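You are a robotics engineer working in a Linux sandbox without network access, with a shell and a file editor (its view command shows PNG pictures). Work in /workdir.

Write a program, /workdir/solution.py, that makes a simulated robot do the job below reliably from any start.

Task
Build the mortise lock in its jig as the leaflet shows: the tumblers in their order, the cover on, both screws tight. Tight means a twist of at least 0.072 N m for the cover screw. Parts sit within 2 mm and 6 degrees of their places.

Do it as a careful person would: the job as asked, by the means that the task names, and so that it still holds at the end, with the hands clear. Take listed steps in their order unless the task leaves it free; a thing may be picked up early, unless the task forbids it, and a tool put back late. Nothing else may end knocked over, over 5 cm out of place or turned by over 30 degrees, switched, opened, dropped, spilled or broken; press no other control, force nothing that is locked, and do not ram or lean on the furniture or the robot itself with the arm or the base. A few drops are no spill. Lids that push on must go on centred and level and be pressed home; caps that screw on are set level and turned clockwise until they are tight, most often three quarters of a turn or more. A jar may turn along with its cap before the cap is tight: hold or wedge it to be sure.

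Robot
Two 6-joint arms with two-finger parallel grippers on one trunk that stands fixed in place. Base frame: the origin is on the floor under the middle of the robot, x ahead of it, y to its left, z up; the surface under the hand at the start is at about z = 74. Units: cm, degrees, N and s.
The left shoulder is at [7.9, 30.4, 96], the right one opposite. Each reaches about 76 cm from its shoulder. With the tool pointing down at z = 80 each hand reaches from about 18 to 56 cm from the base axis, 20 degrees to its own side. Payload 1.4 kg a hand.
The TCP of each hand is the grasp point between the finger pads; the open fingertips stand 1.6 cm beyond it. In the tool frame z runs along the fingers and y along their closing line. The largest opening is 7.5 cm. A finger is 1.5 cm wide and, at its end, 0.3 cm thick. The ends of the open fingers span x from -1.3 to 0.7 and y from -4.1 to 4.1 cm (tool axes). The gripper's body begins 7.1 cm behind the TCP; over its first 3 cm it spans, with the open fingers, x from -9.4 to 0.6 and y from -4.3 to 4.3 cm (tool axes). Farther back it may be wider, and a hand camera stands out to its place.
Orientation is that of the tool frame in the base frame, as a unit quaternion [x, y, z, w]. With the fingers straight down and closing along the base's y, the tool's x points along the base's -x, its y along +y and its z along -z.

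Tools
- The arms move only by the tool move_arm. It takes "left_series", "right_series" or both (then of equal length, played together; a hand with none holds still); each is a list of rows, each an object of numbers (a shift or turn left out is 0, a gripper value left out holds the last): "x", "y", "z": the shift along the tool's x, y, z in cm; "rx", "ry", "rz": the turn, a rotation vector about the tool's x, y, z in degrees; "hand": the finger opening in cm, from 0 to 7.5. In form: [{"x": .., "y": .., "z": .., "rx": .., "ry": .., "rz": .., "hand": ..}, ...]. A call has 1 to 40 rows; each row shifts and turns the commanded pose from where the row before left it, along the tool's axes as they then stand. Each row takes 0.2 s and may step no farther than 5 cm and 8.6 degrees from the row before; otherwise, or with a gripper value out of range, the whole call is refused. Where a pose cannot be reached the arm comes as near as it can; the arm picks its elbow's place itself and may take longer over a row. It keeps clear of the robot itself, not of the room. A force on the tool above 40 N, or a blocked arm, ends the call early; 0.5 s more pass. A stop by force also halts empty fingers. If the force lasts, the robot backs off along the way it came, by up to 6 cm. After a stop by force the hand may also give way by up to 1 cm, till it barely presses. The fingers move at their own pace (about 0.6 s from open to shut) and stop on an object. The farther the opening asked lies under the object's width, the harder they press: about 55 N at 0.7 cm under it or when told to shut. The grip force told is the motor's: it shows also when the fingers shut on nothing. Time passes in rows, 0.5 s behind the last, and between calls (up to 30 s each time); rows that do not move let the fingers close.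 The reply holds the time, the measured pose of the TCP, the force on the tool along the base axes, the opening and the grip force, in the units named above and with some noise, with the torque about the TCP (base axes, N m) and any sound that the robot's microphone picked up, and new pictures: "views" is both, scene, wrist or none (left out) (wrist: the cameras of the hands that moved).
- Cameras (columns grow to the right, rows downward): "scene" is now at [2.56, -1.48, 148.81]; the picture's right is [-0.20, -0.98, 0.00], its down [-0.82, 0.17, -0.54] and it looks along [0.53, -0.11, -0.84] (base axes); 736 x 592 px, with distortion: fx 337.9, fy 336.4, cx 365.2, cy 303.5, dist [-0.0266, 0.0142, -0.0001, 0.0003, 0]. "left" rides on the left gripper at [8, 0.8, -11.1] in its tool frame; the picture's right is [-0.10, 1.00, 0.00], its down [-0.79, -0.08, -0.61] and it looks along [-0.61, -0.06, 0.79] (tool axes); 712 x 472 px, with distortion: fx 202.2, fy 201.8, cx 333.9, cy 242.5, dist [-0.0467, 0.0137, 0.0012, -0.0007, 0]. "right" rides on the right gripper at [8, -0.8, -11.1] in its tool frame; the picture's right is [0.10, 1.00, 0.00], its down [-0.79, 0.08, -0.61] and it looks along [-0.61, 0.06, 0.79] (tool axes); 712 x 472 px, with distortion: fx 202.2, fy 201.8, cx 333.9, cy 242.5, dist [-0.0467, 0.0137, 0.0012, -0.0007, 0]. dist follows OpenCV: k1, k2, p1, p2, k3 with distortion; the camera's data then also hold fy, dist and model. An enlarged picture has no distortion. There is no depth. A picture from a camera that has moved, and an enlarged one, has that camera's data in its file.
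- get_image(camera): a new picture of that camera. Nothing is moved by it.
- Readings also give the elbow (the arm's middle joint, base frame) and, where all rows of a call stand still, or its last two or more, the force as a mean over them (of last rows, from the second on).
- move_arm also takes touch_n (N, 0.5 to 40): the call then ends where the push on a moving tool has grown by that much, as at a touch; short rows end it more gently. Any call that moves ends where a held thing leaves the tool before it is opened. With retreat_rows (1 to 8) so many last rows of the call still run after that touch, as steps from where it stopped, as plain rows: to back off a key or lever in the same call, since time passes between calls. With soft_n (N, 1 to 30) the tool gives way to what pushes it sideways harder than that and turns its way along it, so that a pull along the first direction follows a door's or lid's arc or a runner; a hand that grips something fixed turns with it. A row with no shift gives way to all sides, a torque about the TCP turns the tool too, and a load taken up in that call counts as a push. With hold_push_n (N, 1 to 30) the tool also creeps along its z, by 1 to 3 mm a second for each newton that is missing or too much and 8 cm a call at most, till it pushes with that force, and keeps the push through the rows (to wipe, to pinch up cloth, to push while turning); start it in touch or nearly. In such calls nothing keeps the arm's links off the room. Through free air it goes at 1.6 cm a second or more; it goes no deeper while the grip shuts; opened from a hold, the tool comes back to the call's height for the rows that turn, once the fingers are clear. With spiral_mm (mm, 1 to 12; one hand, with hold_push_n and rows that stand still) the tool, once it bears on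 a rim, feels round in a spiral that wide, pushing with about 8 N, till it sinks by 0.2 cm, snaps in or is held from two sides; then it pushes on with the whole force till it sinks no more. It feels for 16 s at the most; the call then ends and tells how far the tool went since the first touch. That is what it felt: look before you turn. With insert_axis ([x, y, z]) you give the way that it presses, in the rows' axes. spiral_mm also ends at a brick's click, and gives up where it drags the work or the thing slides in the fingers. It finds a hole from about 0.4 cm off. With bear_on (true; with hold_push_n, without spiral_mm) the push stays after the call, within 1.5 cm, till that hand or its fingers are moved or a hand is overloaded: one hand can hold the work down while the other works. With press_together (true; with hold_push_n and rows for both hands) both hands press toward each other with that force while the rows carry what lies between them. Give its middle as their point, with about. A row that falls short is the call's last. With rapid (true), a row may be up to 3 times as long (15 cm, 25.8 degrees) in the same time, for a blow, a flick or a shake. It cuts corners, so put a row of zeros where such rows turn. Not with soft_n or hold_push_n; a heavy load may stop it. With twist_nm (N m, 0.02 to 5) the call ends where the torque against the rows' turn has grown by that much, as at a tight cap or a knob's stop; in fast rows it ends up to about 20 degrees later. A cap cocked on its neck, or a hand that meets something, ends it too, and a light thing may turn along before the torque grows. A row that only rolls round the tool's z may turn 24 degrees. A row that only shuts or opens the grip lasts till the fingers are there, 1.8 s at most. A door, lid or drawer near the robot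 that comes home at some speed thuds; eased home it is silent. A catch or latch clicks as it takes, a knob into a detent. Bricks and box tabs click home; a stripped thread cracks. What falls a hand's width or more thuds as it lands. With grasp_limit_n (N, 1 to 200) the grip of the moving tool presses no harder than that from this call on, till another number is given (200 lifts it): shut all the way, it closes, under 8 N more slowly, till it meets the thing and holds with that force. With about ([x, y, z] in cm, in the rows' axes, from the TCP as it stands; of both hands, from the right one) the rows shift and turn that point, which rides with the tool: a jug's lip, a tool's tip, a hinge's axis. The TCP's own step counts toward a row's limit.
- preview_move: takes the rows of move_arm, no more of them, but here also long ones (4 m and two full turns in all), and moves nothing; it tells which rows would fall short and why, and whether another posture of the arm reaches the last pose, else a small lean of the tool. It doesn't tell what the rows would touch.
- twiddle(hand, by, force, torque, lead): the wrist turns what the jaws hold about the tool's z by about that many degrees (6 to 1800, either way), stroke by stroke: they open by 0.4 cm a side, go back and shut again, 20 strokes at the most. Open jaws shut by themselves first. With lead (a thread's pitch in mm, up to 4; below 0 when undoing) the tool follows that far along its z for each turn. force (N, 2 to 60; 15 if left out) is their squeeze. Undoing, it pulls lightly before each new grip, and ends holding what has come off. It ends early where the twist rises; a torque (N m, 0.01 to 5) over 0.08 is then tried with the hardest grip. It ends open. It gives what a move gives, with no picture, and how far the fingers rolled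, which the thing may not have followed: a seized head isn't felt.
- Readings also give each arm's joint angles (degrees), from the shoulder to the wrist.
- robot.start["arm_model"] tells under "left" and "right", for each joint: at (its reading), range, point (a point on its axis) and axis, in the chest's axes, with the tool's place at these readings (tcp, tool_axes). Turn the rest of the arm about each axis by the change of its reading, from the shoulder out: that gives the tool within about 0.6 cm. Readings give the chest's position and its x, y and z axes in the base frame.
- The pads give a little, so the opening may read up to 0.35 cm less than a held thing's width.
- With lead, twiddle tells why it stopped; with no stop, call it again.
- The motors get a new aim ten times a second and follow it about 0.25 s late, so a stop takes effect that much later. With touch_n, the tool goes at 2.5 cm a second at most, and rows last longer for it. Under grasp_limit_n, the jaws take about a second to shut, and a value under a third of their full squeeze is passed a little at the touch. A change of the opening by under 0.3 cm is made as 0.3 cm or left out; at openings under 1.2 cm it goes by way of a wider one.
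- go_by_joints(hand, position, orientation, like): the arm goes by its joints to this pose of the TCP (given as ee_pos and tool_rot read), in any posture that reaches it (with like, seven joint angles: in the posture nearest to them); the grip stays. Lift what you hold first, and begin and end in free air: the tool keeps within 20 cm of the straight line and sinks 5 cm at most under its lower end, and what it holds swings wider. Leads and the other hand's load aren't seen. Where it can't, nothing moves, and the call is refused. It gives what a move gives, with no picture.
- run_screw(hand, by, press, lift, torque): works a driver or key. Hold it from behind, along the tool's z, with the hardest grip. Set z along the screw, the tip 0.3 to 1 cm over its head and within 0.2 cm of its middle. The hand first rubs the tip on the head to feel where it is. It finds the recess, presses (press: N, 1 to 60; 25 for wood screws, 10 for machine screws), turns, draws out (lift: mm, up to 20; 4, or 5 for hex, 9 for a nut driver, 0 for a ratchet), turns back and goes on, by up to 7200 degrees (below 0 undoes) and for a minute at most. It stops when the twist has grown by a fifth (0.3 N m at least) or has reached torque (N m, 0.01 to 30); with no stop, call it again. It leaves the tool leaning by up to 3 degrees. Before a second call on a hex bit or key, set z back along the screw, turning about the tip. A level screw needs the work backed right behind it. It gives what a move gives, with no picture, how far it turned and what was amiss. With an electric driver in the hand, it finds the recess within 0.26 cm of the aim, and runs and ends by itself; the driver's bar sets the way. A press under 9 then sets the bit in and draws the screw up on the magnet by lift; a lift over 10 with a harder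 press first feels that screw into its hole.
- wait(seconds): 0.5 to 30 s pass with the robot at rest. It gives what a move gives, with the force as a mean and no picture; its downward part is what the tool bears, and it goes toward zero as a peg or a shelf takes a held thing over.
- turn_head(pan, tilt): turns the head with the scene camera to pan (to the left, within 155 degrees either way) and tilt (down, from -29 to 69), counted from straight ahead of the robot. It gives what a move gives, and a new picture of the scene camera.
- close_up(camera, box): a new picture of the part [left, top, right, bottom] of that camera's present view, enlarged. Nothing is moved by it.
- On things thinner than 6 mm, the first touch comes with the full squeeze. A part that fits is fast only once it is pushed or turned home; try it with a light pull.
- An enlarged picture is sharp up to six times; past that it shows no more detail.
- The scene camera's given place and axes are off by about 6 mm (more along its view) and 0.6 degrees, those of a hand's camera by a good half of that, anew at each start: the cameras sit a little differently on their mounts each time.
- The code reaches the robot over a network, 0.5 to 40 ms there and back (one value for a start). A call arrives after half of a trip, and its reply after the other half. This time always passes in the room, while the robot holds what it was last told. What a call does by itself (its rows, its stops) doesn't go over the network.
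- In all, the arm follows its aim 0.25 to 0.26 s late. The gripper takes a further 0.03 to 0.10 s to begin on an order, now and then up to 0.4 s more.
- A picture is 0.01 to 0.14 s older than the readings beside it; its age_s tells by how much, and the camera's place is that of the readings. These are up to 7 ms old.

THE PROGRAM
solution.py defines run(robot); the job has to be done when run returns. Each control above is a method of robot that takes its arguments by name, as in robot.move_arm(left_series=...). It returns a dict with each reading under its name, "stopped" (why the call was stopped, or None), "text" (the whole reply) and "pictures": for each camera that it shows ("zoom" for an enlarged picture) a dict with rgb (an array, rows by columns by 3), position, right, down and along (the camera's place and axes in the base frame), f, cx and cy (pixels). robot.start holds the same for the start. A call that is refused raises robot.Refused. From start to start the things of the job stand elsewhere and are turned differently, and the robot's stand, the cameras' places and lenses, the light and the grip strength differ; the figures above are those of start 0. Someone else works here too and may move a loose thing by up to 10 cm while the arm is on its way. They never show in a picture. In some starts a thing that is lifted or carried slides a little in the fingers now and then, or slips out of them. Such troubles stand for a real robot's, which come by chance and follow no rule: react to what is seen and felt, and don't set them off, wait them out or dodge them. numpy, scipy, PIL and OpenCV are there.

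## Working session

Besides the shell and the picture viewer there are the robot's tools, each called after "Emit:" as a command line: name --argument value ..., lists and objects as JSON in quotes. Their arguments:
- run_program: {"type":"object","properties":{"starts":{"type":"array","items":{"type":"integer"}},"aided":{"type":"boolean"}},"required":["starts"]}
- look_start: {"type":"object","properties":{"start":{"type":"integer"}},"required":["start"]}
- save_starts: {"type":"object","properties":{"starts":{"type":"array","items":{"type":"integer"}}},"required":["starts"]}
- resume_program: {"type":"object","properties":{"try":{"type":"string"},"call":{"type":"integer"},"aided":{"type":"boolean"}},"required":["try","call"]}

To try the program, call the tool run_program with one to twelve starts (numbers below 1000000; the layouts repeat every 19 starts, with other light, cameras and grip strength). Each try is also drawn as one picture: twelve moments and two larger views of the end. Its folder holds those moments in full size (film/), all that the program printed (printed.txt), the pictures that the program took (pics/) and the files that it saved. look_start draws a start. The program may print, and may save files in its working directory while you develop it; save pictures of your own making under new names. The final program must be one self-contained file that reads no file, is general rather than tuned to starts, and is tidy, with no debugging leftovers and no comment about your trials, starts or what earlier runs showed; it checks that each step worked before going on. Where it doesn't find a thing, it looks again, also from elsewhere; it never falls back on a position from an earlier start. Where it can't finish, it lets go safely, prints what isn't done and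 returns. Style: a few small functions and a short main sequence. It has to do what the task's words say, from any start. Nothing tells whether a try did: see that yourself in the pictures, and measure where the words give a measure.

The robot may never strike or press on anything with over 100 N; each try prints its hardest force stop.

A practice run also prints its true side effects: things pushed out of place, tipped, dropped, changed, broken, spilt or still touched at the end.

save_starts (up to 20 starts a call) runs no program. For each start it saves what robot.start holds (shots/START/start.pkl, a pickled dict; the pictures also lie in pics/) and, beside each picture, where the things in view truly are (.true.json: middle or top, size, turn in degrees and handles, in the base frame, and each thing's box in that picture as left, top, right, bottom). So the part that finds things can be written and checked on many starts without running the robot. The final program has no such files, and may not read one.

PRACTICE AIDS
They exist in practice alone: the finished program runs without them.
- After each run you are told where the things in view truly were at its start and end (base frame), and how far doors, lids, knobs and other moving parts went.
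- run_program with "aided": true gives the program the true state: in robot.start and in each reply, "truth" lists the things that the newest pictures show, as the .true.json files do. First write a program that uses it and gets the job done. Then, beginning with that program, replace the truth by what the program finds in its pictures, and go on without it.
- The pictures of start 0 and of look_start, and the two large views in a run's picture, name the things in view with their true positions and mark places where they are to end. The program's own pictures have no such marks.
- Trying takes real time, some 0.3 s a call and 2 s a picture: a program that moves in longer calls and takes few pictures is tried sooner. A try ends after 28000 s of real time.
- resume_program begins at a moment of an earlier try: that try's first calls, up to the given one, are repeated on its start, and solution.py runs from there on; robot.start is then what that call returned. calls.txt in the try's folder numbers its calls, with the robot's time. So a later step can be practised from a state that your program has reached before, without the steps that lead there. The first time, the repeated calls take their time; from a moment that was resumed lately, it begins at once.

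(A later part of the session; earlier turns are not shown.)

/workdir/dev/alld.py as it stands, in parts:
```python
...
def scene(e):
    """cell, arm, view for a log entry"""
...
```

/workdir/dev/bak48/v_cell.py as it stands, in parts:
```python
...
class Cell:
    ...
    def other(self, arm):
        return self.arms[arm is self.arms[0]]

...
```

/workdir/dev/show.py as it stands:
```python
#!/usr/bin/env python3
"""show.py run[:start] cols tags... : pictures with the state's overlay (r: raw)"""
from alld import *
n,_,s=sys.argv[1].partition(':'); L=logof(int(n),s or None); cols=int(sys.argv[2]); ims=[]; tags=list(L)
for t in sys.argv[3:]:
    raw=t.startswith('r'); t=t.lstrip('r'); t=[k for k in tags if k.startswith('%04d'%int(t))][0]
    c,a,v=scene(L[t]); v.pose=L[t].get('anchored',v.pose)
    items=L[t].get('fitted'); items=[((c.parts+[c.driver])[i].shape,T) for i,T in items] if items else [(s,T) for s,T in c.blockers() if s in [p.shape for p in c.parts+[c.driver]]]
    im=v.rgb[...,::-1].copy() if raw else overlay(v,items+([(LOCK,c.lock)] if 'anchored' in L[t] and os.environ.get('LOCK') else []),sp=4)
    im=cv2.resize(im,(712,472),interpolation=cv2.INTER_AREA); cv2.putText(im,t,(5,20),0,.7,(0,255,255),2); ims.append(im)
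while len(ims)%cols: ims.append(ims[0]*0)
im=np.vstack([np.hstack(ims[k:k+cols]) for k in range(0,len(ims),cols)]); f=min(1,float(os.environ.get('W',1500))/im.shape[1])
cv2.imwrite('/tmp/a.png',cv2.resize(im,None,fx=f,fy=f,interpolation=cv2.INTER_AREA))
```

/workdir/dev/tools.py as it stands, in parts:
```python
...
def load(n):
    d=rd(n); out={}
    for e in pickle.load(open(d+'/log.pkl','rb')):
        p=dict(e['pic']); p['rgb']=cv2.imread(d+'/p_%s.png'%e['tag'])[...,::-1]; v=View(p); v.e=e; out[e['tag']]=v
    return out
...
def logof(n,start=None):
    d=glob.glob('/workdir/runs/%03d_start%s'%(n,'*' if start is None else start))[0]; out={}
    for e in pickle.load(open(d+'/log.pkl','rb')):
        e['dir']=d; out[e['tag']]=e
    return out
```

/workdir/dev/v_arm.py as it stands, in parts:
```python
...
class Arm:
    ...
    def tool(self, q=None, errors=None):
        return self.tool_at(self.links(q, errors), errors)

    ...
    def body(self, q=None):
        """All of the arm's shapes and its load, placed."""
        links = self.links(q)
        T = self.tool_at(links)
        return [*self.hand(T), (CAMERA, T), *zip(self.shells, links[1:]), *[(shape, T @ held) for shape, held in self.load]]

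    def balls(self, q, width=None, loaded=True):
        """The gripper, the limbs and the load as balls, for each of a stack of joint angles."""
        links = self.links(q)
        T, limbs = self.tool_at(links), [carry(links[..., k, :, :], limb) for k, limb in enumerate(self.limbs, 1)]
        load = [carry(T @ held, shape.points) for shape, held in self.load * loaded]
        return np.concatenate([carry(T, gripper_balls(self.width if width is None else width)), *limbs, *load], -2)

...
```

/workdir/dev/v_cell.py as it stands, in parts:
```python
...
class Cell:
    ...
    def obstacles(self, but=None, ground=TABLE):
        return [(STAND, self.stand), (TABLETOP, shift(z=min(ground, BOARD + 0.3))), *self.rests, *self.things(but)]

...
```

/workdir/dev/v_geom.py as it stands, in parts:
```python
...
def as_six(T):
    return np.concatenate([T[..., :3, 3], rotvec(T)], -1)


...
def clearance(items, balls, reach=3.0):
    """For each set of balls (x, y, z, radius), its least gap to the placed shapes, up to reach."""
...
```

```bash
cd /workdir/dev; cat v_hand.py
```

```text
# ---------------------------------------------------------------- picking up

HOVER = 3.5  # how high above a grasp the hand arrives and leaves
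LEANS = [np.eye(4)] + [turn(z=a) @ turn(x=lean) @ turn(z=-a) for lean in (10, 20) for a in range(0, 360, 45)]
LEANS += [turn(z=-10), turn(z=10)]


def ease(cell, arm, part, poses, G, widths):
    """How roomy and easy grasps on a part at these poses are for the arm; -inf where they won't do."""
    ground = carry(poses, part.shape.points)[..., 2].min(initial=np.inf) - part.raised
    layout = (poses @ G).shape[:-2]
    tools, widths = (poses @ G).reshape(-1, 4, 4), np.broadcast_to(widths, layout).ravel()
    q, merit, i = np.full((len(tools), 6), np.nan), np.full(len(tools), -np.inf), tools[:, 2, 2] < -0.25
    if i.any():
        q[i] = arm.joints_for(tools[i])
    i = np.flatnonzero(np.isfinite(q).all(1))
    if len(i):
        high = arm.joints_for(shift(z=max(HOVER, part.entry + 1.2)) @ tools[i], q[i])
        balls, obstacles = arm.balls(q[i], widths[i], False), cell.obstacles(part, ground)
        thin = balls[0, :, 3] < 0.5
        fingers, rest = clearance(obstacles, balls[:, thin], 0.35), clearance(obstacles, balls[:, ~thin], 2.5)
        strain = sum((1 - np.minimum(p - arm.chain.low, arm.chain.high - p) / 12).clip(0).sum(1) for p in (q[i], high))
        strain += (75 - q[i, 2]).clip(0) / 12  # a stretched arm lands less surely
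        merit[i] = np.where((fingers > -0.06) & (rest > 0) & np.isfinite(strain), 5 * fingers + 0.8 * rest - strain - 2 * tools[i, 2, 2], -np.inf)
    return merit.reshape(layout)


def ease_of_taking(cell, arm, part):
    """ease for each grasp of a part where it lies: more if the hand already hovers over it, less if its like has failed."""
    G, widths, ranks = part.grasps

    def like(other):
        return np.abs(as_six(inv(other) @ G) / np.repeat([4, 14], 3)).max(1) < 1
    leaning = 0.6 * like(inv(part.pose) @ shift(z=-HOVER) @ arm.tool()) - 1.2 * sum(map(like, part.flops))
    return ease(cell, arm, part, part.pose, G, widths + part.opening) - 0.5 * ranks + leaning


def ease_of_seating(cell, arm, part):
    """ease for each grasp of a part at the seat that suits it best."""
    G, widths, ranks = part.grasps
    merit, i = np.full(len(G), -np.inf), ranks < SPARE
    merit[i] = ease(cell, arm, part, cell.seats(part)[:, None], G[i], widths[i] + 0.4).max(0)
    return merit


def choose_grasp(cell, part, goals, least=-np.inf, spare=False):
    """The best arm, grasp, width and goal for taking a part from where it lies to a goal of at least that ease; or None."""
    G, widths, ranks = part.grasps
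    best, plan = -np.inf, None
    for arm in cell.arms:
        here = np.where((spare | (ranks < SPARE)) & ((goals[0] @ G)[:, 2, 2] < -0.4), ease_of_taking(cell, arm, part), -np.inf)
        i = np.argsort(-here)[:min(np.isfinite(here).sum(), 4000 // len(goals))]
        there = ease(cell, arm, part, goals[:, None], G[i], widths[i] + 0.4) if len(i) else here[:1]
        merit = np.where(there > least, there + here[i], -np.inf) if len(i) else there
        if merit.max() > best:
            goal, k = np.unravel_index(merit.argmax(), merit.shape)
            best, plan = merit.max(), (arm, G[i[k]], widths[i[k]], goals[goal])
    return plan


def free_places(cell, part, down):
    """Poses in which a part would lie on the bare mat with that direction down, in no order."""
    low, high = part.shape.corners.min(0), part.shape.corners.max(0)
    footprint = np.array([(*p, 0) for p in product(*np.linspace(low, high, 7).T[:2], (low[2], high[2]))])
    bare = cv2.distanceTransform(cv2.medianBlur(cell.top.colours['mat'].astype(np.uint8), 3), cv2.DIST_L2, 3)
    attitudes = np.array([lying(part.shape, turn(z=yaw) @ standing_on(down / norm(down)), 0, 0, TABLE) for yaw in range(0, 360, 20)])
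    poses = np.vstack([shift(x, y) @ attitudes for x, y in product(range(24, 60, 3), range(-66, 56, 3))])
    poses = np.random.default_rng(len(part.flops)).permutation(poses)[:4000]
    spots = carry(poses, footprint)
    pixels = cell.top.pixels(spots[..., :3]).clip(0, cell.top.size - 1).astype(int)
    even = bare[pixels[..., 1], pixels[..., 0]].min(1) > 2.2 * cell.top.scale(cell.lock[:3, 3])
    return poses[even][clearance(cell.things(but=part), spots[even], 4.0) > 3]


def choose_stopover(cell, part, places, worths):
    """Like choose_grasp, with a place from which the part can best be taken on; worths rates each arm's grasps for that."""
    G, widths, _ = part.grasps
    places = places[:400]
    onward = np.full(len(places), -np.inf)
    for arm, worth in zip(cell.arms, worths):
        if np.isfinite(worth).any() and len(places):
            i = np.random.default_rng(0).choice(np.flatnonzero(np.isfinite(worth)), (len(places), 10))
            onward = np.maximum(onward, (worth[i] + ease(cell, arm, part, places[:, None], G[i], widths[i] + part.opening)).max(1))
    order = np.argsort(-onward)[:np.isfinite(onward).sum()]
    return next(filter(None, (choose_grasp(cell, part, places[order[k:k + 15]], spare=True) for k in range(0, len(order), 15))), None)


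def choose_relay(cell, part, least=-np.inf):
    """A move to a place on the bench from which the part can be taken to a seat with at least that ease."""
    eases = np.array([ease_of_seating(cell, arm, part) for arm in cell.arms])
    worths = np.where(eases > least + 0.2, 2 * eases - part.grasps[2], -np.inf)
    return choose_stopover(cell, part, free_places(cell, part, part.bases[0]), worths)


def choose_righting(cell, part):
    """A move that lets a part that has tumbled tip onto a better base, or else brings it to where that can be done."""
    G, now = part.grasps[0], -part.pose[2, :3]
    better = [base for base in part.bases if base[2] < now[2] - 0.5 and base @ now > -0.5]
    for lean, base in product((0.25, 0.5), better):
        places = free_places(cell, part, base + lean * now)[:60]
        plan = len(places) and choose_grasp(cell, part, places, spare=True)
        if plan:
            return plan
    fitting = np.any([G[:, :3, 2] @ (base + now) > 0.96 * norm(base + now) for base in better + [now] * (not better)], 0)
    return choose_stopover(cell, part, free_places(cell, part, now), [np.where(fitting, 0, -np.inf)] * 2)


def choose_move(cell, part):
    """The next move that brings a part towards a seat. A detour over the bench is worth it for an easier hold there."""
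    if not part.upright:
        return choose_righting(cell, part)
    best = max(ease_of_seating(cell, arm, part).max() for arm in cell.arms)
    for least in best - 1.7, best - 3.2, -np.inf:
        plan = choose_grasp(cell, part, cell.seats(part), least) or choose_relay(cell, part, least)
        if plan:
            return plan


def refine(views, shape, T, frame, slack, blockers, reach=0.3, turns=(np.eye(4),)):
    """A shape's pose near T, or near a turn of it, that fits the views best; and how well it does."""
    M, quality = locate(views, [(shape, T)], frame, slack, blockers, reach, turns, 6)
    return M @ T, quality


def best_guess(views, shape, guesses, slack, blockers, turns, least):
    """Of the poses refined from several guesses, the one that accounts for the most edges; None if it fits less well than least."""
    def merit(T, quality):
        return (quality - 0.45) * sum(len(visible_edges(view, [(shape, T)], blockers)[0]) for view in views)
    fits = [refine(views, shape, T, shift(*apply(T, shape.middle)), slack, blockers, turns=turns) for T in guesses]
    T, quality = max(fits, default=(None, 0), key=lambda f: merit(*f))
    return T if quality > least else None


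def guess_by_colour(cell, view, part, point, radius, level):
    """The few likeliest poses of a part within radius of a point in a hand camera's view."""
    (x, y, _), r = point, radius + 2
    top = overhead([view], x - r, x + r, y - r, y + r, np.clip(150 / radius, 14, 35))
    masks = {name: mask & top.rgb.any(2) for name, mask in top.colours.items()}
    others = [*cell.arms[0].hand()[:2], *cell.arms[1].hand()[:2], *cell.things(but=part), *cell.rests * (part.shape is SCREW)]
    masks = without(top, masks, [(LOCK, cell.lock)], fade=not cell.over_lock(point))
    masks = without(top, masks, [(shape, T) for shape, T in others if shape is not LOCK and norm(T[:2, 3] - point[:2]) < r + 60])
    found = sightings(top, masks, part, level, part.tumbled)
    if not part.tumbled and not (found and found[0][0] > SURE):
        found = sightings(top, masks, part, level, True)
    say('  guesses',['%.2f'%f[0] for f in found[:5]]) # DEBUG
    return [T for score, T in found[:4] if score > max(found[0][0] - 0.2, LIKELY)]


def spot_on_bench(cell, arm, part, point, reach):
    """A part's pose within reach of a point on the bench, or None. The longer it is sought, the less well it need fit."""
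    view = arm.look(point, part.shape.radius + reach)
    guesses = guess_by_colour(cell, view, part, point, part.shape.radius + reach, part.level)
    if guesses and part.pose is not None and alike(part.shape, part.pose, guesses[0], 2, 181) and not alike(part.shape, part.pose, guesses[0], 2, 15):
        guesses.append(shift(*apply(guesses[0], part.shape.middle) - part.middle) @ part.pose)
    if part.shape in (SCREW, SPRING):  # the lean of a round thing cannot be told from one side
        return best_guess([view], part.looks, guesses[:1], (1, 1, 0.02, 0.5, 0.5, 10), arm.hand(), LEANS[:1], 0.5)
    return best_guess([view], part.shape, guesses, (1, 1, 0.3, 6, 6, 10), arm.hand(), LEANS, max(0.72 - 0.1 * len(part.decoys), 0.5))


def spot_in_lock(cell, arm, part, point, reach):
    """A part's pose within reach of a point in the lock, as both cameras see it, or None."""
    radius, level = part.shape.radius + reach, cell.lock[2, 3] + (1.8 if cell.cover.done else 0.5)
    post_observer(cell, arm, arm.q, point + box(-1, 1, -1, 1, 0, 1))
    views, blockers, slack = watch(cell, watchers(arm, part.shape), point, radius), cell.blockers(but=part), (1, 1, 1, 8, 8, 10)
    fallen = lying(part.shape, standing_on(part.bases[0]), *point[:2], level)
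    guesses = [cell.seats(part)[0], refine(views, part.looks, fallen, shift(*point), slack, blockers, reach, turned()[::2])[0],
               *[part.pose] * (part.pose is not None), *guess_by_colour(cell, views[0], part, point, radius, level)]
    return best_guess(views, part.shape, guesses, slack, blockers, LEANS, 0.5)


def spot(cell, arm, part, point, reach):
    """Look for a part within reach of a point. Notes its pose, and tells whether it is there."""
    T = (spot_in_lock if cell.over_lock(point) else spot_on_bench)(cell, arm, part, point, reach)
    if T is not None:
        part.pose = T
        part.tumbled |= not part.upright
        note_if_seated(cell, part)
    return T is not None


def look_down_on(cell, point):
    """Bring the nearer hand's camera over a point; returns its arm, or None if there is no room."""
    arm = cell.arms[int(point[1] < 0)]
    q = viewpoints(cell, arm, point, (20, 26), 2.0, arm.other.body(arm.other.parked))
    if len(q):
        sights = (arm.tool(q) @ arm.eye)[:, :3, 3] - point
        travel(cell, arm, q[np.argmin(np.linalg.norm(sights[:, :2], axis=1))], hand=7.5)
        return arm


def search_for(cell, part):
    """Look for a part with the head, then all over the bench with the hands."""
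    take_stock(cell)
    for point in np.array([cell.lock[:3, 3], *product((21, 40, 58), range(-55, 46, 20), [BOARD])]):
        arm = part.pose is None and look_down_on(cell, point)
        if arm:
            spot(cell, arm, part, point, 11)
    if part.pose is None:
        raise Setback('the %s is not to be seen' % part.name)


def approach(cell, part, choose):
    """Bring a hand over a loose part, looking until the plan that choose makes for it is settled. Returns that plan."""
    plan, planned_for, seen, trouble = None, None, False, 'cannot be made out'
    for looks in range(5):
        if looks < 2 or not plan or not alike(part.shape, planned_for, part.pose, 1, 10):
            plan, planned_for = choose(cell, part), part.pose
        if plan:
            arm, G, width, _ = plan
            hover = shift(z=HOVER) @ part.pose @ G
            if seen and alike(PALM, hover, arm.tool(), 4, 20):
                return plan
            travel(cell, arm, arm.joints_for(hover), hand=min(width + 4, 7.5))
        else:
            arm = not seen and look_down_on(cell, part.middle)
        seen = arm and any(spot(cell, arm, part, part.middle, reach) for reach in (2.5, 11))
        if part.done:
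            return None
        if not seen:
            trouble = 'is not where it was' if arm else 'cannot be reached'
            break
    part.decoys, part.pose = part.decoys + [part.pose], None
    raise Setback('the %s %s' % (part.name, trouble))


def feel_for_screw(arm, part, G):
    """Touch the ground beside a screw, and put the screw on that level along the line on which it was seen."""
    head = apply(part.pose, [0, 0, 1.56])
    sight = head - (arm.tool() @ arm.eye)[:3, 3]
    arm.move(shift(z=1.0) @ part.pose @ G)
    arm.press(sink=1.9)
    ground = min(apply(T, shape.corners)[:, 2].min() for shape, T in arm.hand()[:2]) - 0.05
    say('  ground',ground,head[2]) # DEBUG
    part.pose = shift(*sight * (ground + 0.42 - head[2]) / sight[2]) @ part.pose
    arm.move(shift(z=1.6) @ part.pose @ G)


def grasp(cell, arm, part, G, width, goal):
    """Close on a part from above and lift it."""
    depth = 0.05
    if part.shape is SCREW and not cell.over_lock(part.middle):
        feel_for_screw(arm, part, G)
        depth = -0.25
    arm.move(shift(z=1.6) @ part.pose @ G, hand=width + part.opening)
    arm.settle(shift(z=1.4) @ part.pose @ G, 0.1, 0.3)
    for _ in range(3):
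        arm.move(shift(z=depth) @ part.pose @ G)
        if depth - 0.14 < (arm.tool() - part.pose @ G)[2, 3] < 0.19:
            break
    say('  at grasp',((arm.tool()-part.pose@G)@PINCH)[:3,3]) # DEBUG
    arm.grip(0, part.squeeze)
    if not max(width - 0.4, 0.15) < arm.width < width + 0.2:
        part.flops, part.decoys = part.flops + [G], part.decoys + [part.pose]
        arm.grip(max(width, arm.width) + part.opening)
        arm.lift(HOVER)
        raise Setback('the fingers did not close on the %s' % part.name)
    arm.load, part.origin, part.goal = [(part.shape, inv(G))], part.pose, goal
    part.pose, part.level = None, TABLE + 0.25
    arm.lift(HOVER)
    check_load(cell, arm, part, [arm.look(*load_view(arm))], turns=(0, -10, 10))


def load_view(arm):
    """The middle of what an arm holds, and the radius that takes it in."""
    (shape, held), = arm.load
    return apply(arm.tool() @ held, shape.middle), shape.radius + 0.6


def check_load(cell, arm, part, views, turns=(0,)):
    """Note how the part now sits in the fingers, and return its pose."""
    tool = arm.tool()
    leans = [turn(*tool[:3, 1] * angle) for angle in turns]
    blockers = [(shape, T) for shape, T in cell.blockers() if shape is not part.shape or T is part.pose]
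    T, quality = refine(views, part.shape, tool @ arm.load[0][1], tool @ PINCH, (0.15, 0.05, 0.15, 2, 5, 3), blockers, 0.4, leans)
    if quality < 0.4 or arm.width < 0.2:
        raise Setback('the %s is not in the fingers' % part.name)
    arm.load = [(part.shape, inv(tool) @ T)]
    return T


# ---------------------------------------------------------------- putting in

def tool_for(arm, pose, height=0.0):
    """The tool pose that has the arm's load this high over a pose."""
    return shift(z=height) @ pose @ inv(arm.load[0][1])


def post_observer(cell, arm, q, marks, eye=None):
    """Bring the other camera to where it sees these points past the arm at q, from another side than eye or the arm's own."""
    other, point, body = arm.other, marks.mean(0), arm.body(q)
    options = viewpoints(cell, other, point, (17, 21, 26, 32, 39), 1.0, body + arm.body())
    eyes = (other.tool(options) @ other.eye)[:, :3, 3]
    sights, own = eyes - point, ((arm.tool(q) @ arm.eye)[:3, 3] if eye is None else eye) - point
    seen = np.mean([~np.any([shape.hides(apply(inv(T), eyes), apply(inv(T), mark)) for shape, T in body[:7] + cell.things()], 0)
                    for mark in marks], 0)
    distance = np.linalg.norm(sights, axis=1)
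    worth = seen * np.linalg.norm(np.cross(sights, own), axis=1) * (0.3 + (sights[:, 2] / distance).clip(0, 0.65)) / distance ** 1.7
    for goal in options[np.argsort(-worth * np.where((options == other.q).all(1), 1.25, 1))]:
        if (goal == other.q).all():
            return
        stops = route(cell, other, goal, arm.body())
        if stops is not None:
            return other.glide(*stops, hand=7.5)
    raise Setback('the %s camera finds no place to watch from' % other.side)


def watch(cell, arms, point, radius):
    """What these arms' cameras see of a place in the lock."""
    views = []
    for arm in arms:
        view, quality = view_of_lock(cell, arm, point, max(radius, 3.8))
        if quality < 0.5:
            view, quality = view_of_lock(cell, arm, point, max(radius, 6), 2.5)
        if quality < 0.45:
            raise Setback('the %s camera has lost the lock' % arm.side)
        arm.nudge(view.pose @ inv(arm.eye))
        views.append(view)
    return views


def watchers(arm, shape):
    """The arms whose cameras see both the lock and a thing at this arm's hand; the cover hides the lock from its own."""
    return [arm.other] if shape is COVER else [arm, arm.other]


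def sight_load(cell, arm, part):
    return check_load(cell, arm, part, watch(cell, watchers(arm, part.shape), *load_view(arm)))


def seated(part, T, seat, height, angle):
    """Whether a part at T is over its seat, within this height of it and this angle."""
    miss = apply(T, part.shape.middle) - apply(seat, part.shape.middle)
    return norm(miss[:2]) < part.blur and -0.45 < miss[2] < height and norm(rotvec(T @ inv(seat))) < angle


def note_if_seated(cell, part):
    """Count a part that lies loose as done if its pose is that of its seat. A screw may still lean in its hole."""
    seat = min(cell.seats(part), key=lambda T: norm(rotvec(inv(T) @ part.pose)))
    if part.shape is SCREW:
        tip, head = apply(inv(seat) @ part.pose, [(0, 0, 0), RECESS])
        done = norm(tip[:2]) < 0.3 and norm(head[:2]) < 0.5 and -0.5 < tip[2] < 0.5
    else:
        done = seated(part, part.pose, seat, 0.22, 12 if part.shape is SPRING else 5.5)
    say('  noted',done,as_six(inv(seat)@part.pose)) # DEBUG
    if done:
        part.pose, part.done = seat, True


def try_entry(cell, arm, part, seat):
    """One go at lining the held part up and pressing it in; where it hangs or lies off centre, it is pushed on sideways."""
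    arm.settle(tool_for(arm, seat, part.entry), 0.15, 0.2, above=0.35)
    sight_load(cell, arm, part)
    arm.settle(tool_for(arm, seat, part.entry), 0.07, 0.17, above=0.35, tries=8)
    sink, height, way = (arm.tool() - tool_for(arm, seat, part.entry - 0.05))[2, 3], part.entry, np.zeros(2)
    for push in 0, 0.6, 1.2, 1.2:
        arm.press((tool_for(arm, seat, max(height - 0.6, 0)), (*way * push, -1)), (tool_for(arm, seat), (*way * push, -3.5)), sink=sink)
        T = sight_load(cell, arm, part)
        down, miss = seated(part, T, seat, part.drop, 10), (T - seat)[:3, 3]
        if down and norm((apply(T, part.shape.middle) - apply(seat, part.shape.middle))[:2]) < 0.6 * part.blur or norm(miss[:2]) > 0.7:
            break
        sink, height, way = 0, miss[2], -miss[:2] / norm(miss[:2])
    if not down:
        arm.move(tool_for(arm, seat, part.entry + 1.0))
    return down


def let_go(arm, part, opening):
    arm.follow([arm.q])
    arm.grip(arm.width + opening)
    part.pose, part.goal, arm.load = arm.tool() @ arm.load[0][1], None, []
    arm.lift(HOVER)


def put_down(cell, arm, part, place):
    travel(cell, arm, arm.joints_for(tool_for(arm, place, HOVER), spare=3))
    arm.move(tool_for(arm, place, 0.5))
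    arm.press((tool_for(arm, place), (0, 0, -1)), sink=0.7)
    let_go(arm, part, part.opening)
    part.level = apply(place, part.shape.corners)[:, 2].min()


def set_aside(cell, arm, part):
    """Lay the held part back where it came from, or else on a near free place: on its base, or just as it hangs."""
    held = arm.load[0][1]
    part.flops.append(inv(held))
    choices = [free_places(cell, part, down) for down in (part.bases[0], -(arm.tool() @ held)[2, :3])]
    for places in [part.origin[None]] * (not cell.over_lock(part.origin[:3, 3])) + choices:
        merit = ease(cell, arm, part, places, inv(held), arm.width + 0.4) - np.linalg.norm((places - arm.tool())[:, :3, 3], axis=1) / 20
        if np.isfinite(merit).any():
            return put_down(cell, arm, part, places[np.argmax(merit)])
    put_down(cell, arm, part, part.origin)


def put_in(cell, arm, part, seat):
    """Line the held part up over its seat under both cameras, lower it in, let go and check that it sits."""
    high, low = (arm.joints_for(tool_for(arm, seat, part.entry + h), spare=3) for h in (2.5, 0.3))
    travel(cell, arm, high)
    marks = part.shape.corners[np.linspace(0, len(part.shape.corners) - 1, 12).astype(int)]
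    post_observer(cell, arm, low, np.vstack([apply(shift(z=h) @ seat, marks) for h in (0.1, part.entry + 0.3)]))
    sight_load(cell, arm, part)
    if not any(try_entry(cell, arm, part, seat) for _ in range(4)):
        part.goal = None
        raise Setback('the %s does not go in' % part.name)
    let_go(arm, part, 0.6)
    views = watch(cell, watchers(arm, part.shape), part.middle, part.shape.radius + 0.6)
    slack = (0.03, 0.2, 0.2, 0.5, 2, 3) if part.shape is SPRING else (0.2, 0.2, 0.2, 3, 3, 5)
    T, quality = refine(views, part.shape, seat, seat @ shift(*part.shape.middle), slack, cell.blockers(but=part))
    if quality > 0.4:
        part.pose = T
        note_if_seated(cell, part)
    if not part.done and not spot(cell, arm, part, part.middle, 2.5):
        part.pose = None
    if not part.done:
        raise Setback('the %s does not sit right' % part.name)
```

```bash
cd /workdir/dev; cat x_log.py x_log2.py alld.py; cat t7.py t21.py; cat m lg
```

```text
import sys,pickle,time,builtins,traceback
np.set_printoptions(suppress=True,linewidth=200,precision=2)
LOG=[]; CELL=[None]; T0=time.time()
def keep(v,tag,**k):
    LOG.append(dict(tag=tag,f=v.f,centre=v.centre,pose=v.pose,**k)); v.tag=tag
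    cv2.imwrite('p_%s.jpg'%tag,v.rgb[...,::-1],[cv2.IMWRITE_JPEG_QUALITY,97])
    return v
def snap():
    c=CELL[0]
    return dict(lock=c.lock,leaflet=c.leaflet,rack=c.rack,rests=[s.corners for s,_ in c.rests],parts=[(p.pose,p.done) for p in c.parts+[c.driver]],
        arms=[dict(q=a.q,command=a.command,width=a.width,errors=a.errors,eye=a.eye,fixes=list(a.fixes),load=[([p.shape for p in c.parts+[c.driver]].index(s),h) for s,h in a.load]) for a in c.arms],calls=NCALL[0])
def restore(c,s,move=True):
    c.lock,c.leaflet,c.rack=s['lock'],s['leaflet'],s['rack']; c.rests=[(Shape(x),np.eye(4)) for x in s['rests']]
    if c.rack is not None: c.driver.pose=c.rack@c.driver.seat
    for p,(T,d) in zip(c.parts+[c.driver],s['parts']): p.pose,p.done=T,d
    for a,d in zip(c.arms,s['arms']):
        a.q,a.command,a.width,a.errors,a.eye,a.fixes=d['q'],d['command'],d['width'],d['errors'],d['eye'],d['fixes']; a.load=[((c.parts+[c.driver])[i].shape,h) for i,h in d['load']]
    if c.arms[0].fixes: c.stand=shift(*np.mean([(inv(undo)-a.chain.pose(q))[:3,3] for a in c.arms for q,undo in a.fixes],0))
NCALL=[0]
class Counting:
    def __init__(s,r): s.r=r; s.start=r.start; s.Refused=r.Refused
    def __getattr__(s,n):
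        f=getattr(s.r,n)
        def g(*a,**k):
            NCALL[0]+=1; out=f(*a,**k)
            if out.get('stopped'): say('  STOPPED',n,out['stopped'])
            return out
        return g
def trace(): return ' < '.join('%s:%d'%(f.name,f.lineno) for f in traceback.extract_tb(sys.exc_info()[2])[::-1] if f.name!='g')+' '+repr(sys.exc_info()[1])
def save():
    pickle.dump(LOG,open('log.pkl','wb'))
OUT=open('log.txt','w')
def say(*a): builtins.print('[%d %.0fs]'%(NCALL[0],time.time()-T0),*a,file=OUT,flush=True)
_look=Arm.look
def look(self,point,radius):
    return keep(_look(self,point,radius),'%04d%s'%(NCALL[0],self.side[0]),state=snap(),point=point,radius=radius)
Arm.look=look
_survey=survey
def survey(robot): return keep(_survey(robot),'%04dtop'%NCALL[0],state=snap())
_init=Cell.__init__
def init(self,robot):
    _init(self,Counting(robot)); CELL[0]=self
    pickle.dump(dict(robot.start,pictures={k:dict(p,rgb=np.zeros(p['rgb'].shape[:2]+(0,))) for k,p in robot.start['pictures'].items()}),open('start.pkl','wb'))
Cell.__init__=init
_vol=view_of_lock
def view_of_lock(cell,arm,point,radius,*a,**k):
    before=arm.tool()@arm.eye; v,q=_vol(cell,arm,point,radius,*a,**k)
    say('lock',v.tag,'q %.2f'%q,as_six(shift(*-np.array(point))@v.pose@inv(before)@shift(*point))); LOG[-1]['anchored']=v.pose
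    return v,q
_ff=find_fingers
def find_fingers(arm):
    e=arm.eye; _ff(arm); say('eye',as_six(arm.eye@inv(e)))


def traced(name,show):
    f=globals()[name]
    def g(*a,**k):
        t=time.time(); out=f(*a,**k)
        try: say(name,*show(out,*a,**k))
        except Exception as e: say(name,'??',repr(e))
        return out
    globals()[name]=g
def tilt_of(T): return np.degrees(np.arccos(np.clip(abs(T[2,2]),0,1)))
def gdesc(T):
    h=np.degrees(np.arctan2(-T[0,1],T[1,1])); return 'h%.0f t%.0f'%(h,np.degrees(np.arcsin(T[0,2]*np.cos(np.radians(h))+T[1,2]*np.sin(np.radians(h)))))
traced('choose_move',lambda o,c,p,*a,**k:[p.name,None] if o is None else [p.name,o[0].side,'w',o[2],'pick',gdesc(p.pose@o[1]),'place',gdesc(o[3]@o[1]),'e%.0f'%o[0].joints_for(o[3]@o[1])[2]])
def fitted(v,s,T):
    if s is RACK: return 'rack'
    for e in LOG[-4:]:
        if e['tag'] in [x.tag for x in v]: e['fitted']=[([p.shape for p in CELL[0].parts+[CELL[0].driver]].index(SCREW if s is SCREW_GLINT else s),T)]
    return ','.join(x.tag for x in v)
traced('refine',lambda o,v,s,T,*a,**k:[fitted(v,s,o[0]),'q %.2f'%o[1],as_six(shift(*-apply(T,s.middle))@o[0]@inv(T)@shift(*apply(T,s.middle)))])
traced('spot',lambda o,c,a,p,*r:[p.name,o,*([p.middle,'yaw %.0f'%yaw_of(p.pose),'down',-p.pose[2,:3]] if o else [])])
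traced('seated',lambda o,p,T,s,*a:[o,as_six(shift(*-apply(s,p.shape.middle))@T@inv(s)@shift(*apply(s,p.shape.middle)))])
traced('post_observer',lambda o,c,a,q,m,*e:[gdesc(a.other.tool()),((a.other.tool()@a.other.eye)[:3,3]-m.mean(0)).round(),'own',((a.tool(q)@a.eye)[:3,3]-m.mean(0)).round()])
_settle=Arm.settle
def settle(self,T,*a,**k):
    seq=[]; f=self.follow
    def g(path,*b,**kk):
        r=f(path,*b,**kk); seq.append(','.join('%.0f'%x for x in ((self.tool()-T)@self.tip)[:3,3]*100)); return r
    self.follow=g
    try: _settle(self,T,*a,**k)
    finally: del self.follow
    say('  settle',' '.join(seq))
Arm.settle=settle
_grip=Arm.grip
def grip(self,w,*a,**k):
    _grip(self,w,*a,**k); say('  grip',round(w,2),self.width,self.reply[self.side+'_gripper_force'])
Arm.grip=grip
def mark(tag): LOG.append(dict(tag=tag,state=snap())); say('=====',tag); save()
def resumed(robot,n,tag,start='*'):
    import glob
    cell=Cell.__new__(Cell); d=glob.glob('/workdir/runs/%03d_start%s'%(n,start))[0]
    class R: start=pickle.load(open(d+'/start.pkl','rb'))
    _init(cell,R); CELL[0]=cell; cell.robot=Counting(robot); pickle.dump(R.start,open('start.pkl','wb'))
    L={e['tag']:e for e in pickle.load(open(d+'/log.pkl','rb'))}; restore(cell,L[tag]['state']); NCALL[0]=L[tag]['state']['calls']
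    for a in cell.arms: a.robot=cell.robot
    e=[e for t,e in L.items() if t.endswith('top')][-1]
    cell.top=keep(View(dict(rgb=cv2.imread(d+'/p_%s.jpg'%e['tag'])[...,::-1],f=e['f'],cx=e['centre'][0],cy=e['centre'][1]),e['pose']),e['tag'],state=snap())
    return cell
from tools import *
for n in 'v_geom v_case v_parts v_chain v_arm v_scene v_kit v_cell v_hand v_drive v_job'.split():
    if os.path.exists('/workdir/dev/'+n+'.py'): exec(compile(open('/workdir/dev/'+n+'.py').read(),n,'exec'))
import tools; tools.View=View
def restore(c,s):
    c.lock,c.leaflet,c.rack=s['lock'],s['leaflet'],s['rack']; c.rests=[(Shape(x),np.eye(4)) for x in s['rests']]
    if c.rack is not None: c.driver.pose=c.rack@c.driver.seat
    for p,(T,d) in zip(c.parts+[c.driver],s['parts']): p.pose,p.done=T,d
    for a,d in zip(c.arms,s['arms']):
        a.q,a.command,a.width,a.errors,a.eye,a.fixes=d['q'],d['command'],d['width'],d['errors'],d['eye'],d['fixes']; a.load=[((c.parts+[c.driver])[i].shape,h) for i,h in d['load']]
    if c.arms[0].fixes: c.stand=shift(*np.mean([(inv(undo)-a.chain.pose(q))[:3,3] for a in c.arms for q,undo in a.fixes],0))
def scene(e):
    """cell, arm, view for a log entry"""
    class R: start=pickle.load(open('/workdir/shots/0/start.pkl','rb'))
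    if os.path.exists(e['dir']+'/start.pkl'): R.start=pickle.load(open(e['dir']+'/start.pkl','rb'))
    c=Cell(R); restore(c,e['state'])
    if 'f' not in e: return c,None,None
    v=View(dict(rgb=cv2.imread(e['dir']+'/p_%s.jpg'%e['tag'])[...,::-1],f=e['f'],cx=e['centre'][0],cy=e['centre'][1]),e['pose'])
    a=c.arms[e['tag'][-1]=='r']; a.look=lambda *x: v
    return c,a,v
from alld import *
import alld
alld.say=lambda *a: None
def gdesc(T):
    h=np.degrees(np.arctan2(-T[0,1],T[1,1])); return 'h%.0f t%.0f'%(h,np.degrees(np.arcsin(T[0,2]*np.cos(np.radians(h))+T[1,2]*np.sin(np.radians(h)))))
class R:
    start=pickle.load(open('/workdir/shots/0/start.pkl','rb'))
T=tops()
def stocked(s):
    c=Cell(R); top=T[s]()
    alld.survey=lambda r: top; alld.park=lambda c: None
    f='/tmp/stock%d.pkl'%s
    if os.path.exists(f):
        d=pickle.load(open(f,'rb')); c.top=top; c.lock,c.leaflet,c.rack=d[:3]; c.rests=[(Shape(x),np.eye(4)) for x in d[3]]; c.driver.pose=c.rack@c.driver.seat
        for p,P in zip(c.parts,d[4]): p.pose=P
    else:
        take_stock(c)
        pickle.dump((c.lock,c.leaflet,c.rack,[x.corners for x,_ in c.rests],[p.pose for p in c.parts]),open(f,'wb'))
    return c
if __name__=='__main__':
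  for s in (map(int,sys.argv[1:]) if sys.argv[1:] else T):
    c=stocked(s); out=[]; t0=time.time()
    others=[p for p in c.parts if p is not c.cover and p.shape is not SCREW]
    if c.cover.pose is None or any(clearance([(COVER, c.cover.pose)], carry(p.pose, p.shape.points)) < 1.5 if p.pose is not None else p.raised for p in others):
        pl=c.cover.pose is not None and choose_relay(c,c.cover); out.append('UNCOVER %s'%(pl and (pl[0].side,pl[3][:2,3].round())  ,))
        if pl: c.cover.pose=pl[3]
    for p in c.parts:
        seats=c.seats(p); o=''; t1=time.time()
        if p.pose is None: o='MISSING'
        else:
            for k in range(5):
                up=p.upright
                pl=choose_move(c,p)
                if pl is None: o+=' NONE %s'%p.middle[:2].round(); break
                o+=pl[0].side[0]+'^'*(not up)
                if c.over_lock(pl[3][:3,3]):
                    e=pl[0].joints_for(pl[3]@pl[1])[2]
                    if e<60: o+=' e%.0f'%e
                    break
                p.pose=pl[3]
                if not up:
                    b=p.bases[np.argmax(p.bases@-p.pose[2,:3])]
                    p.pose=lying(p.shape,turn(z=yaw_of(p.pose))@standing_on(b),*p.middle[:2],TABLE)
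            else: o+=' FAIL'
        if len(o)>1: out.append(p.name+' '+o+' %.0fs'%(time.time()-t1))
        p.pose=seats[0]; p.done=True
    try:
        arm,G=plan_driver(c); out.append('drv %s %s d%.1f'%(arm.side,gdesc(G),-G[2,3]))
    except Setback as e: out.append(str(e))
    print(s,'%.0fs'%(time.time()-t0),'; '.join(out),flush=True)
from alld import *
import alld
alld.say=lambda *a: None
L=logof(54,'86'); cell,_,_=scene(L['end']); arm=cell.arms[1]; d=cell.driver
print(arm.chain.low,arm.chain.high,as_six(d.pose))
for tw in 0,10,20,30:
  for depth in 3.5,:
    out=[]
    for tilt in range(60,100,6):
        G=tool_pose((0,0,-depth),0,tilt)
        q=arm.joints_for(d.pose@turn(z=tw)@G); q2=arm.joints_for(shift(z=8.2)@d.pose@turn(z=tw)@G)
        e=[ease_of_driving(cell,arm,s,G[None]).max() for s in cell.screws]
        out.append('t%d e%.0f/%.0f j4 %.0f drv %.1f %.1f'%(tilt,q[2],q2[2],q[3],*e))
    print(tw,depth,' | '.join(out))
L=logof(54,'87'); cell,_,v=scene(L['0605top']); cell.top=v
s=cell.screws[1]
s.pose=lying(SCREW,turn(z=-9+90)@standing_on(s.bases[0]),66.1,-39.4,TABLE)
for yaw in 81,-99:
    s.pose=lying(SCREW,turn(z=yaw)@standing_on(s.bases[0]),66.1,-39.4,TABLE)
    m=ease_of_taking(cell,cell.arms[1],s); print(np.isfinite(m).sum(),m.max())
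masks=on_table(v)
known=[*cell.things(but=s),(OUT_OF_REACH,shift(z=TABLE))]
for rim in 8,3:
    free=without(v,masks,known,rim)
    print([( round(sc,2),apply(T,SCREW.middle).round(1),round(yaw_of(T))) for sc,T in sightings(v,free,s,s.level,False)])
p=v.pixels(np.array([66,-39.5,74.3])).astype(int)
A=v.rgb[p[1]-50:p[1]+50,p[0]-60:p[0]+60]
B=[np.dstack([without(v,masks,known,rim)[k][p[1]-50:p[1]+50,p[0]-60:p[0]+60]*255 for k in ('grey','ground','gold')]).astype(np.uint8) for rim in (8,3,0)]
cv2.imwrite('/tmp/a.png',cv2.resize(np.hstack([A,*B])[...,::-1],None,fx=3,fy=3,interpolation=cv2.INTER_NEAREST))
#!/bin/bash
cd /workdir/dev; python3 mk.py v_geom v_case v_parts v_chain v_arm v_scene v_kit v_cell v_hand v_drive v_job "$@"
#!/bin/bash
# lg run[_startN] [grep -v pattern]
cat /workdir/runs/$1*/log.txt | grep -v "${2:- lock 0\|refine}" | sed 's/^\[\([0-9]*\) [0-9]*s\]/\1/; s/\[ /[/g; s/ 0\./ ./g; s/-0\./-./g; s/\[0\./[./g' | tr -s ' ' | cut -c1-220
```

```bash
cd /workdir/dev; ./lg 054_start98 "^left_\|^right_\|^right j\|^chest\| lock 0\|guesses\|noted\|post_obs\|refine" | awk '$1>=700' | head -70; sed -n 745,765p ../runs/054_start98/calls.txt | cut -c1-250
```

```text
left joints allow a turn about the tool's z of: [130.0, -110.0]
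700 grip 0 .79 34.1
708 settle 33,15,52 33,1,51
711 settle 17,3,47
714 seated False [.53 -.35 .83 2.75 -.03 -.57]
717 seated False [.57 -.07 .84 1.46 -.56 .39]
720 seated False [.56 .08 .85 .47 -1.32 .63]
723 seated False [.55 .21 .85 2.43 -1.54 .4 ]
727 settle 4,-19,28 22,-12,31 10,4,33
731 settle 14,-7,41 15,2,28
734 seated False [-.02 .03 .54 7.02 -3.18 .39]
737 seated False [.08 .04 .54 1.2 1.96 .11]
740 seated False [.31 -.03 .78 -5.96 2.08 .06]
743 seated False [.6 .16 .82 -8.09 -1.39 -.17]
750 settle 107,-29,241 99,-24,225 95,-24,223 115,-25,205 85,-22,164 81,-24,158
753 STOPPED move_arm stopped in row 5 (right hand): the force on the tool passed its limit at 42 N (the readings are from after the stop); the commanded pose is now the measured one
753 BLOCKED clock: 1272.0
753 follow:691 < settle:743 < settle:1965 < try_entry:1570 < <genexpr>:1618 < put_in:1618 < deliver:1785 < shift_part:1802 < fit_part:1817 < persist:1836 Setback('the right arm was stopped: stopped in row 5 (right hand):
754 grip 0 .79 33.8
763 STOPPED move_arm stopped in row 6 (right hand): the force on the tool passed its limit at 41 N (the readings are from after the stop); the commanded pose is now the measured one
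763 BLOCKED clock: 1290.6
763 follow:691 < settle:743 < settle:1965 < try_entry:1568 < <genexpr>:1618 < put_in:1618 < deliver:1785 < shift_part:1795 < fit_part:1817 < persist:1836 Setback('the right arm was stopped: stopped in row 6 (right hand):
764 grip 0 .79 33.1
769 grip 1.79 1.78 .1
770 choose_move right screw right w .92 pick h17 t-28 place h72 t50 e91
772 spot right screw True [32.71 -50.56 74.06] yaw 17 down [.99 . -.12]
772 choose_move right screw right w .92 pick h17 t-31 place h72 t52 e92
774 ground 74.40813155291406 74.1452316901126
776 settle 
777 at grasp [-.29 .15 .04]
778 grip 0 .79 38.8
786 settle 49,8,62 18,9,51
789 settle 16,3,46
792 seated True [.12 -.01 .4 -1.86 .24 .46]
795 seated True [.12 -.06 .42 .5 .71 .45]
798 seated True [.11 -.05 .42 1.21 .11 .25]
801 seated True [.08 -.04 .41 1.01 -.08 .65]
803 grip 1.39 1.39 .0
806 ===== driver
813 grip 0 4.19 51.2
827 settle 44,49,170 37,42,148
830 screw [-3.83 7.88 .93 -2.32 -.76 -.01]
834 settle 17,-4,17 1,-5,37 -17,3,31 17,14,46
835 drive True [-.03 -.14 -.94] [-.37 .31 1.71] [-.7, -2.2, 11.4]
840 settle 33,-27,95 40,16,145
843 screw [-3.78 7.89 .36 -.19 -.06 .06]
849 settle 75,47,156 35,14,130
852 screw [3.75 -7.84 1.08 -3.51 -2.48 -. ]
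864 settle 56,9,63 35,20,39 20,15,67 -9,-2,11 30,-6,20 13,1,67 19,17,35 4,15,27 29,6,44 4,-1,36 6,21,37 -0,-6,26
865 drive False [-.02 -.43 -1.38] [-.64 .51 -.1 ] [-.1, -.1, 8.1]
872 settle 28,-23,282 8,-5,170 55,11,190 49,6,132
875 screw [3.81 -7.88 .31 -1.52 -.36 .01]
887 settle 52,8,95 45,4,50 33,14,87 -13,15,68 31,-18,48 34,11,86 26,-8,76 1,36,87 -13,20,64 -12,20,64 -12,17,62 -11,19,61
888 drive True [1.63 1.37 -.04] [1.84 -1.94 1.44] [-2.1, -.2, 15.7]
895 settle 60,-79,107 33,-33,96 54,-13,124 29,0,123
898 sight_bit:1703 < tighten:1722 < drive_screws:1828 < persist:1836 Setback('the bit is not to be seen')
899 grip 0 4.19 49.2
905 settle 94,35,199 77,26,174 32,2,112
908 sight_bit:1703 < tighten:1722 < drive_screws:1828 < persist:1836 Setback('the bit is not to be seen')
909 grip 0 4.19 49.3
914 settle 64,28,176 63,8,157
917 sight_bit:1703 < tighten:1722 < drive_screws:1828 < persist:1836 Setback('the bit is not to be seen')
918 grip 0 4.19 49.6
923 settle 67,14,184 34,4,144
926 sight_bit:1703 < tighten:1722 < drive_screws:1828 < persist:1836 Setback('the bit is not to be seen')
927 grip 0 4.19 49.3
933 settle 77,12,169 73,14,156
936 sight_bit:1703 < tighten:1722 < drive_screws:1828 < persist:1836 Setback('the bit is not to be seen')
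937 grip 0 4.19 49.5
942 settle 80,38,220 48,-6,141
745 1260.1 s move_arm
746 1262.1 s move_arm
747 1264.0 s move_arm
748 1265.9 s move_arm
749 1267.9 s move_arm
750 1269.8 s move_arm
751 1269.8 s close_up
752 1270.1 s close_up
753 1272.0 s move_arm
754 1272.7 s move_arm
755 1273.7 s move_arm
756 1280.6 s move_arm
757 1280.7 s close_up
758 1280.9 s close_up
759 1283.2 s move_arm
760 1285.2 s move_arm
761 1287.1 s move_arm
762 1289.0 s move_arm
763 1290.6 s move_arm
764 1291.3 s move_arm
765 1296.7 s move_arm
```

```bash
cd /workdir/dev; ls ../runs/054_start98/p_07[0-6]*; cat > /tmp/t.py <<'E'
from alld import *
import alld
alld.say=lambda *a: None
L=logof(54,'98')
def gdesc(T):
    h=np.degrees(np.arctan2(-T[0,1],T[1,1])); return 'h%.0f t%.0f'%(h,np.degrees(np.arcsin(T[0,2]*np.cos(np.radians(h))+T[1,2]*np.sin(np.radians(h)))))
for t,e in L.items():
    if t[:3] in('070','071','072','073','074','075','076') and t[-1]=='r':
        c,a,v=scene(e)
        b=a.balls(a.q); 
        gaps=[(round(float(clearance([o],b[b[:,3]>.5],5.0)),2)) for o in c.obstacles()]
        print(t,gdesc(a.tool()),a.q.round(1),(a.command-a.q).round(1),as_six(a.load[0][1]).round(2) if a.load else '',np.argmin(gaps),min(gaps),len(gaps), round(float(clearance(a.other.body(),b,8.0)),1))
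print(a.chain.low,a.chain.high)
E
PYTHONPATH=$PYTHONPATH:. python3 /tmp/t.py; ./show.py 054:98 2 r743 r751 r752 r757 2>&1 | tail -3
```

```text
../runs/054_start98/p_0702r.jpg
../runs/054_start98/p_0705r.jpg
../runs/054_start98/p_0706l.jpg
../runs/054_start98/p_0709r.jpg
../runs/054_start98/p_0710l.jpg
../runs/054_start98/p_0713r.jpg
../runs/054_start98/p_0714l.jpg
../runs/054_start98/p_0716r.jpg
../runs/054_start98/p_0717l.jpg
../runs/054_start98/p_0719r.jpg
../runs/054_start98/p_0720l.jpg
../runs/054_start98/p_0722r.jpg
../runs/054_start98/p_0723l.jpg
../runs/054_start98/p_0728r.jpg
../runs/054_start98/p_0729l.jpg
../runs/054_start98/p_0733r.jpg
../runs/054_start98/p_0734l.jpg
../runs/054_start98/p_0736r.jpg
../runs/054_start98/p_0737l.jpg
../runs/054_start98/p_0739r.jpg
../runs/054_start98/p_0740l.jpg
../runs/054_start98/p_0742r.jpg
../runs/054_start98/p_0743l.jpg
../runs/054_start98/p_0751r.jpg
../runs/054_start98/p_0752l.jpg
../runs/054_start98/p_0757r.jpg
../runs/054_start98/p_0758l.jpg
0702r h18 t-28 [-21.6  54.2  80.8  69.9 107.2 -36.2] [ 0.  -0.9 -0.2  0.1 -0.2  0.1] [   0.8     0.      2.33   -0.   -130.     -0.  ] 13 3.18 31 8.0
0705r h71 t52 [  7.3  46.1  88.4  19.5  43.5 -51. ] [ 0.3  0.8 -0.2 -0.1 -0.2 -0. ] [   0.69    0.      2.08   -1.14 -127.33   -1.  ] 30 2.24 31 8.0
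0709r h71 t55 [  6.4  49.3  90.9  11.2  40.7 -50.3] [-0.3  0.9 -0.  -0.1 -0.3  0. ] [   0.61   -0.04    2.22   -1.33 -125.17   -1.36] 30 1.81 31 8.0
0713r h71 t57 [  5.4  50.6  91.7   7.8  38.4 -49.5] [0.2 2.5 1.  2.2 2.9 0.2] [   0.61   -0.      2.24   -2.35 -123.92   -1.81] 30 1.83 31 8.0
0716r h72 t57 [  6.   50.5  92.    7.3  38.7 -50.8] [ 1.   2.3  1.4  3.2  3.9 -0.1] [   0.57    0.02    2.2    -0.4  -125.23   -0.34] 30 1.85 31 8.0
0719r h73 t58 [  6.1  50.3  93.1   5.1  38.3 -50.5] [0.9 2.4 1.6 3.9 3.5 0.3] [   0.56    0.05    2.18    0.13 -124.26    0.17] 1 1.91 31 8.0
0722r h72 t59 [  6.   50.3  94.    3.3  37.6 -49.9] [0.5 2.7 1.4 3.8 2.9 0.4] [   0.55    0.04    2.16   -0.13 -122.77   -0.1 ] 1 1.69 31 8.0
0728r h72 t56 [  6.5  49.   93.7   7.2  40.1 -50.4] [-0.2  0.9  0.1 -0.1 -0.3 -0. ] [   0.53    0.05    2.19    0.38 -123.84    0.29] 30 2.33 31 8.0
0733r h73 t62 [  4.6  51.2  95.1   0.8  34.1 -48.7] [-0.   2.5  0.8  1.4  2.8  0.4] [   0.69    0.03    2.03   -0.36 -118.86   -0.88] 1 0.47 31 8.0
0736r h73 t56 [  6.1  51.3  90.1  11.1  38.7 -51.2] [ 0.6  2.2  0.8  2.3  4.6 -0.2] [   0.48    0.02    2.28   -0.86 -125.84   -1.73] 30 1.59 31 8.0
0739r h73 t58 [  5.9  50.6  92.1   7.5  38.  -51.9] [0.7 2.5 1.7 2.2 4.4 0.2] [   0.54    0.05    2.19    0.84 -124.34   -0.04] 30 1.92 31 8.0
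0742r h73 t64 [  4.3  51.4  96.4  -4.3  32.8 -48.2] [-0.   3.1  1.9  2.2  0.8  0.2] [   0.66    0.05    2.07    1.62 -116.03    0.06] 1 0.35 31 8.0
0751r h72 t71 [  2.   52.1  98.1 -13.4  25.9 -39.7] [-0.2  0.9  0.1 -0.1 -0.2  0.1] [   0.69   -0.      2.03   -0.37 -108.58   -2.35] 1 -0.23 31 8.0
0757r h74 t73 [  2.3  49.3 102.2 -16.   24.2 -42.2] [ 0.1 -0.8 -0.   0.  -0.3  0.1] [   0.76    0.01    1.85    0.9  -107.07   -1.23] 1 0.08 31 8.0
[-110.  -83.   30.  -83.    7. -113.] [110. 113. 170.  83. 173. 113.]
```

```bash
cd /workdir/dev; grep -l "blocked" ../runs/054*/log.txt; for s in 84 85 87 96 98; do echo "== $s"; ./lg 054_start$s " lock 0\|guesses\|noted\|post_obs\|^right j\|^left\|^chest" | awk '/===== driver/{f=1} f{print; n++} n>14{exit}'; done; tail -1 ../runs/054*/log.txt | cut -c1-60
```

```text
../runs/054_start85/log.txt
== 84
784 ===== driver
786 refine 0786r q .82 [-.4 -.17 -.03 -.71 .1 .2 ]
788 refine 0788r q .82 [.09 .3 -.05 -.12 .09 .72]
791 grip 0 4.18 53.1
798 refine 0798r q .85 [.04 .01 .09 .19 -.49 .24]
804 refine 0804r q .82 [. -. .01 .54 .12 -.06]
806 settle 97,38,194 76,24,154
810 refine 0807l,0810l q .79 [-.09 -.03 -.18 -1.1 -.17 -.38]
810 refine 0807l,0810l q .79 [-.09 -.03 -.18 -1.1 -.17 -.38]
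810 refine 0807l,0810l q .75 [-. -.05 .1 1.28 -.23 -. ]
810 refine 0807l,0810l q .82 [-.02 .02 .18 -.58 -1.52 . ]
810 refine 0807l,0810l q .83 [-.03 .03 -.05 -.82 -1.1 .01]
810 refine 0807l,0810l q .82 [-.02 .03 -.29 -1.2 -.92 .06]
810 refine 0807l,0810l q .83 [-.03 .03 -.3 -.53 -1. .02]
810 screw [-3.81 7.92 .85 -.53 -1. .02]
== 85
627 ===== driver
629 refine 0629r q .80 [-.22 -.35 -.02 -.03 -.02 -.23]
631 refine 0631r q .79 [-.09 .05 -.09 .01 .22 .43]
634 grip 0 4.17 56.9
638 STOPPED move_arm stopped in row 6 (right hand): the arm was blocked; the commanded pose is now the measured one
638 BLOCKED clock: 1200.9
right_ee_pos: [68.76, -28.78, 96.91]
right_tool_rot: [.073, .866, -.051, .493]
right_ft_force: [.4, .1, -1.7]
right_ft_torque: [-.02, -.21, .01]
right_gripper_width: 4.17
right_gripper_force: 56.3
right_joint angles: [4.0, 41.9, .0, 67.8, 11.7, 102.7, 6.6]
right_elbow: [25.59, -28.61, 115.61]
638 follow:691 < glide:710 < move:720 < take_driver:1686 < drive_screws:1825 < persist:1836 Setback('the right arm was stopped: stopped in row 6 (right hand): the arm was blocked; the commanded pose is now the measured o
== 87
== 96
== 98
806 ===== driver
808 refine 0808r q .81 [-.38 -.75 .01 -.52 .22 -.3 ]
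810 refine 0810r q .80 [.06 .09 -.07 -.01 -.34 -.09]
813 grip 0 4.19 51.2
820 refine 0820r q .82 [.41 .02 -.34 .1 -4.8 -.21]
825 refine 0825r q .82 [-.01 -.02 .01 .13 -.09 .13]
827 settle 44,49,170 37,42,148
830 refine 0828l,0830l q .77 [-.29 .25 -.25 -1.69 -.14 -. ]
830 refine 0828l,0830l q .77 [-.29 .25 -.25 -1.69 -.14 -. ]
830 refine 0828l,0830l q .76 [. -.03 .33 2.19 .43 .02]
830 refine 0828l,0830l q .78 [-.02 -.01 .2 -.03 -.42 .01]
830 refine 0828l,0830l q .79 [-.04 .02 .02 -1.43 -1.02 -. ]
830 refine 0828l,0830l q .78 [-.04 .03 -.2 -1.9 -1.4 -.01]
830 refine 0828l,0830l q .80 [-.04 .01 -.22 -2.32 -.76 -.02]
830 screw [-3.83 7.88 .93 -2.32 -.76 -.01]tail: option used in invalid context -- 1
```

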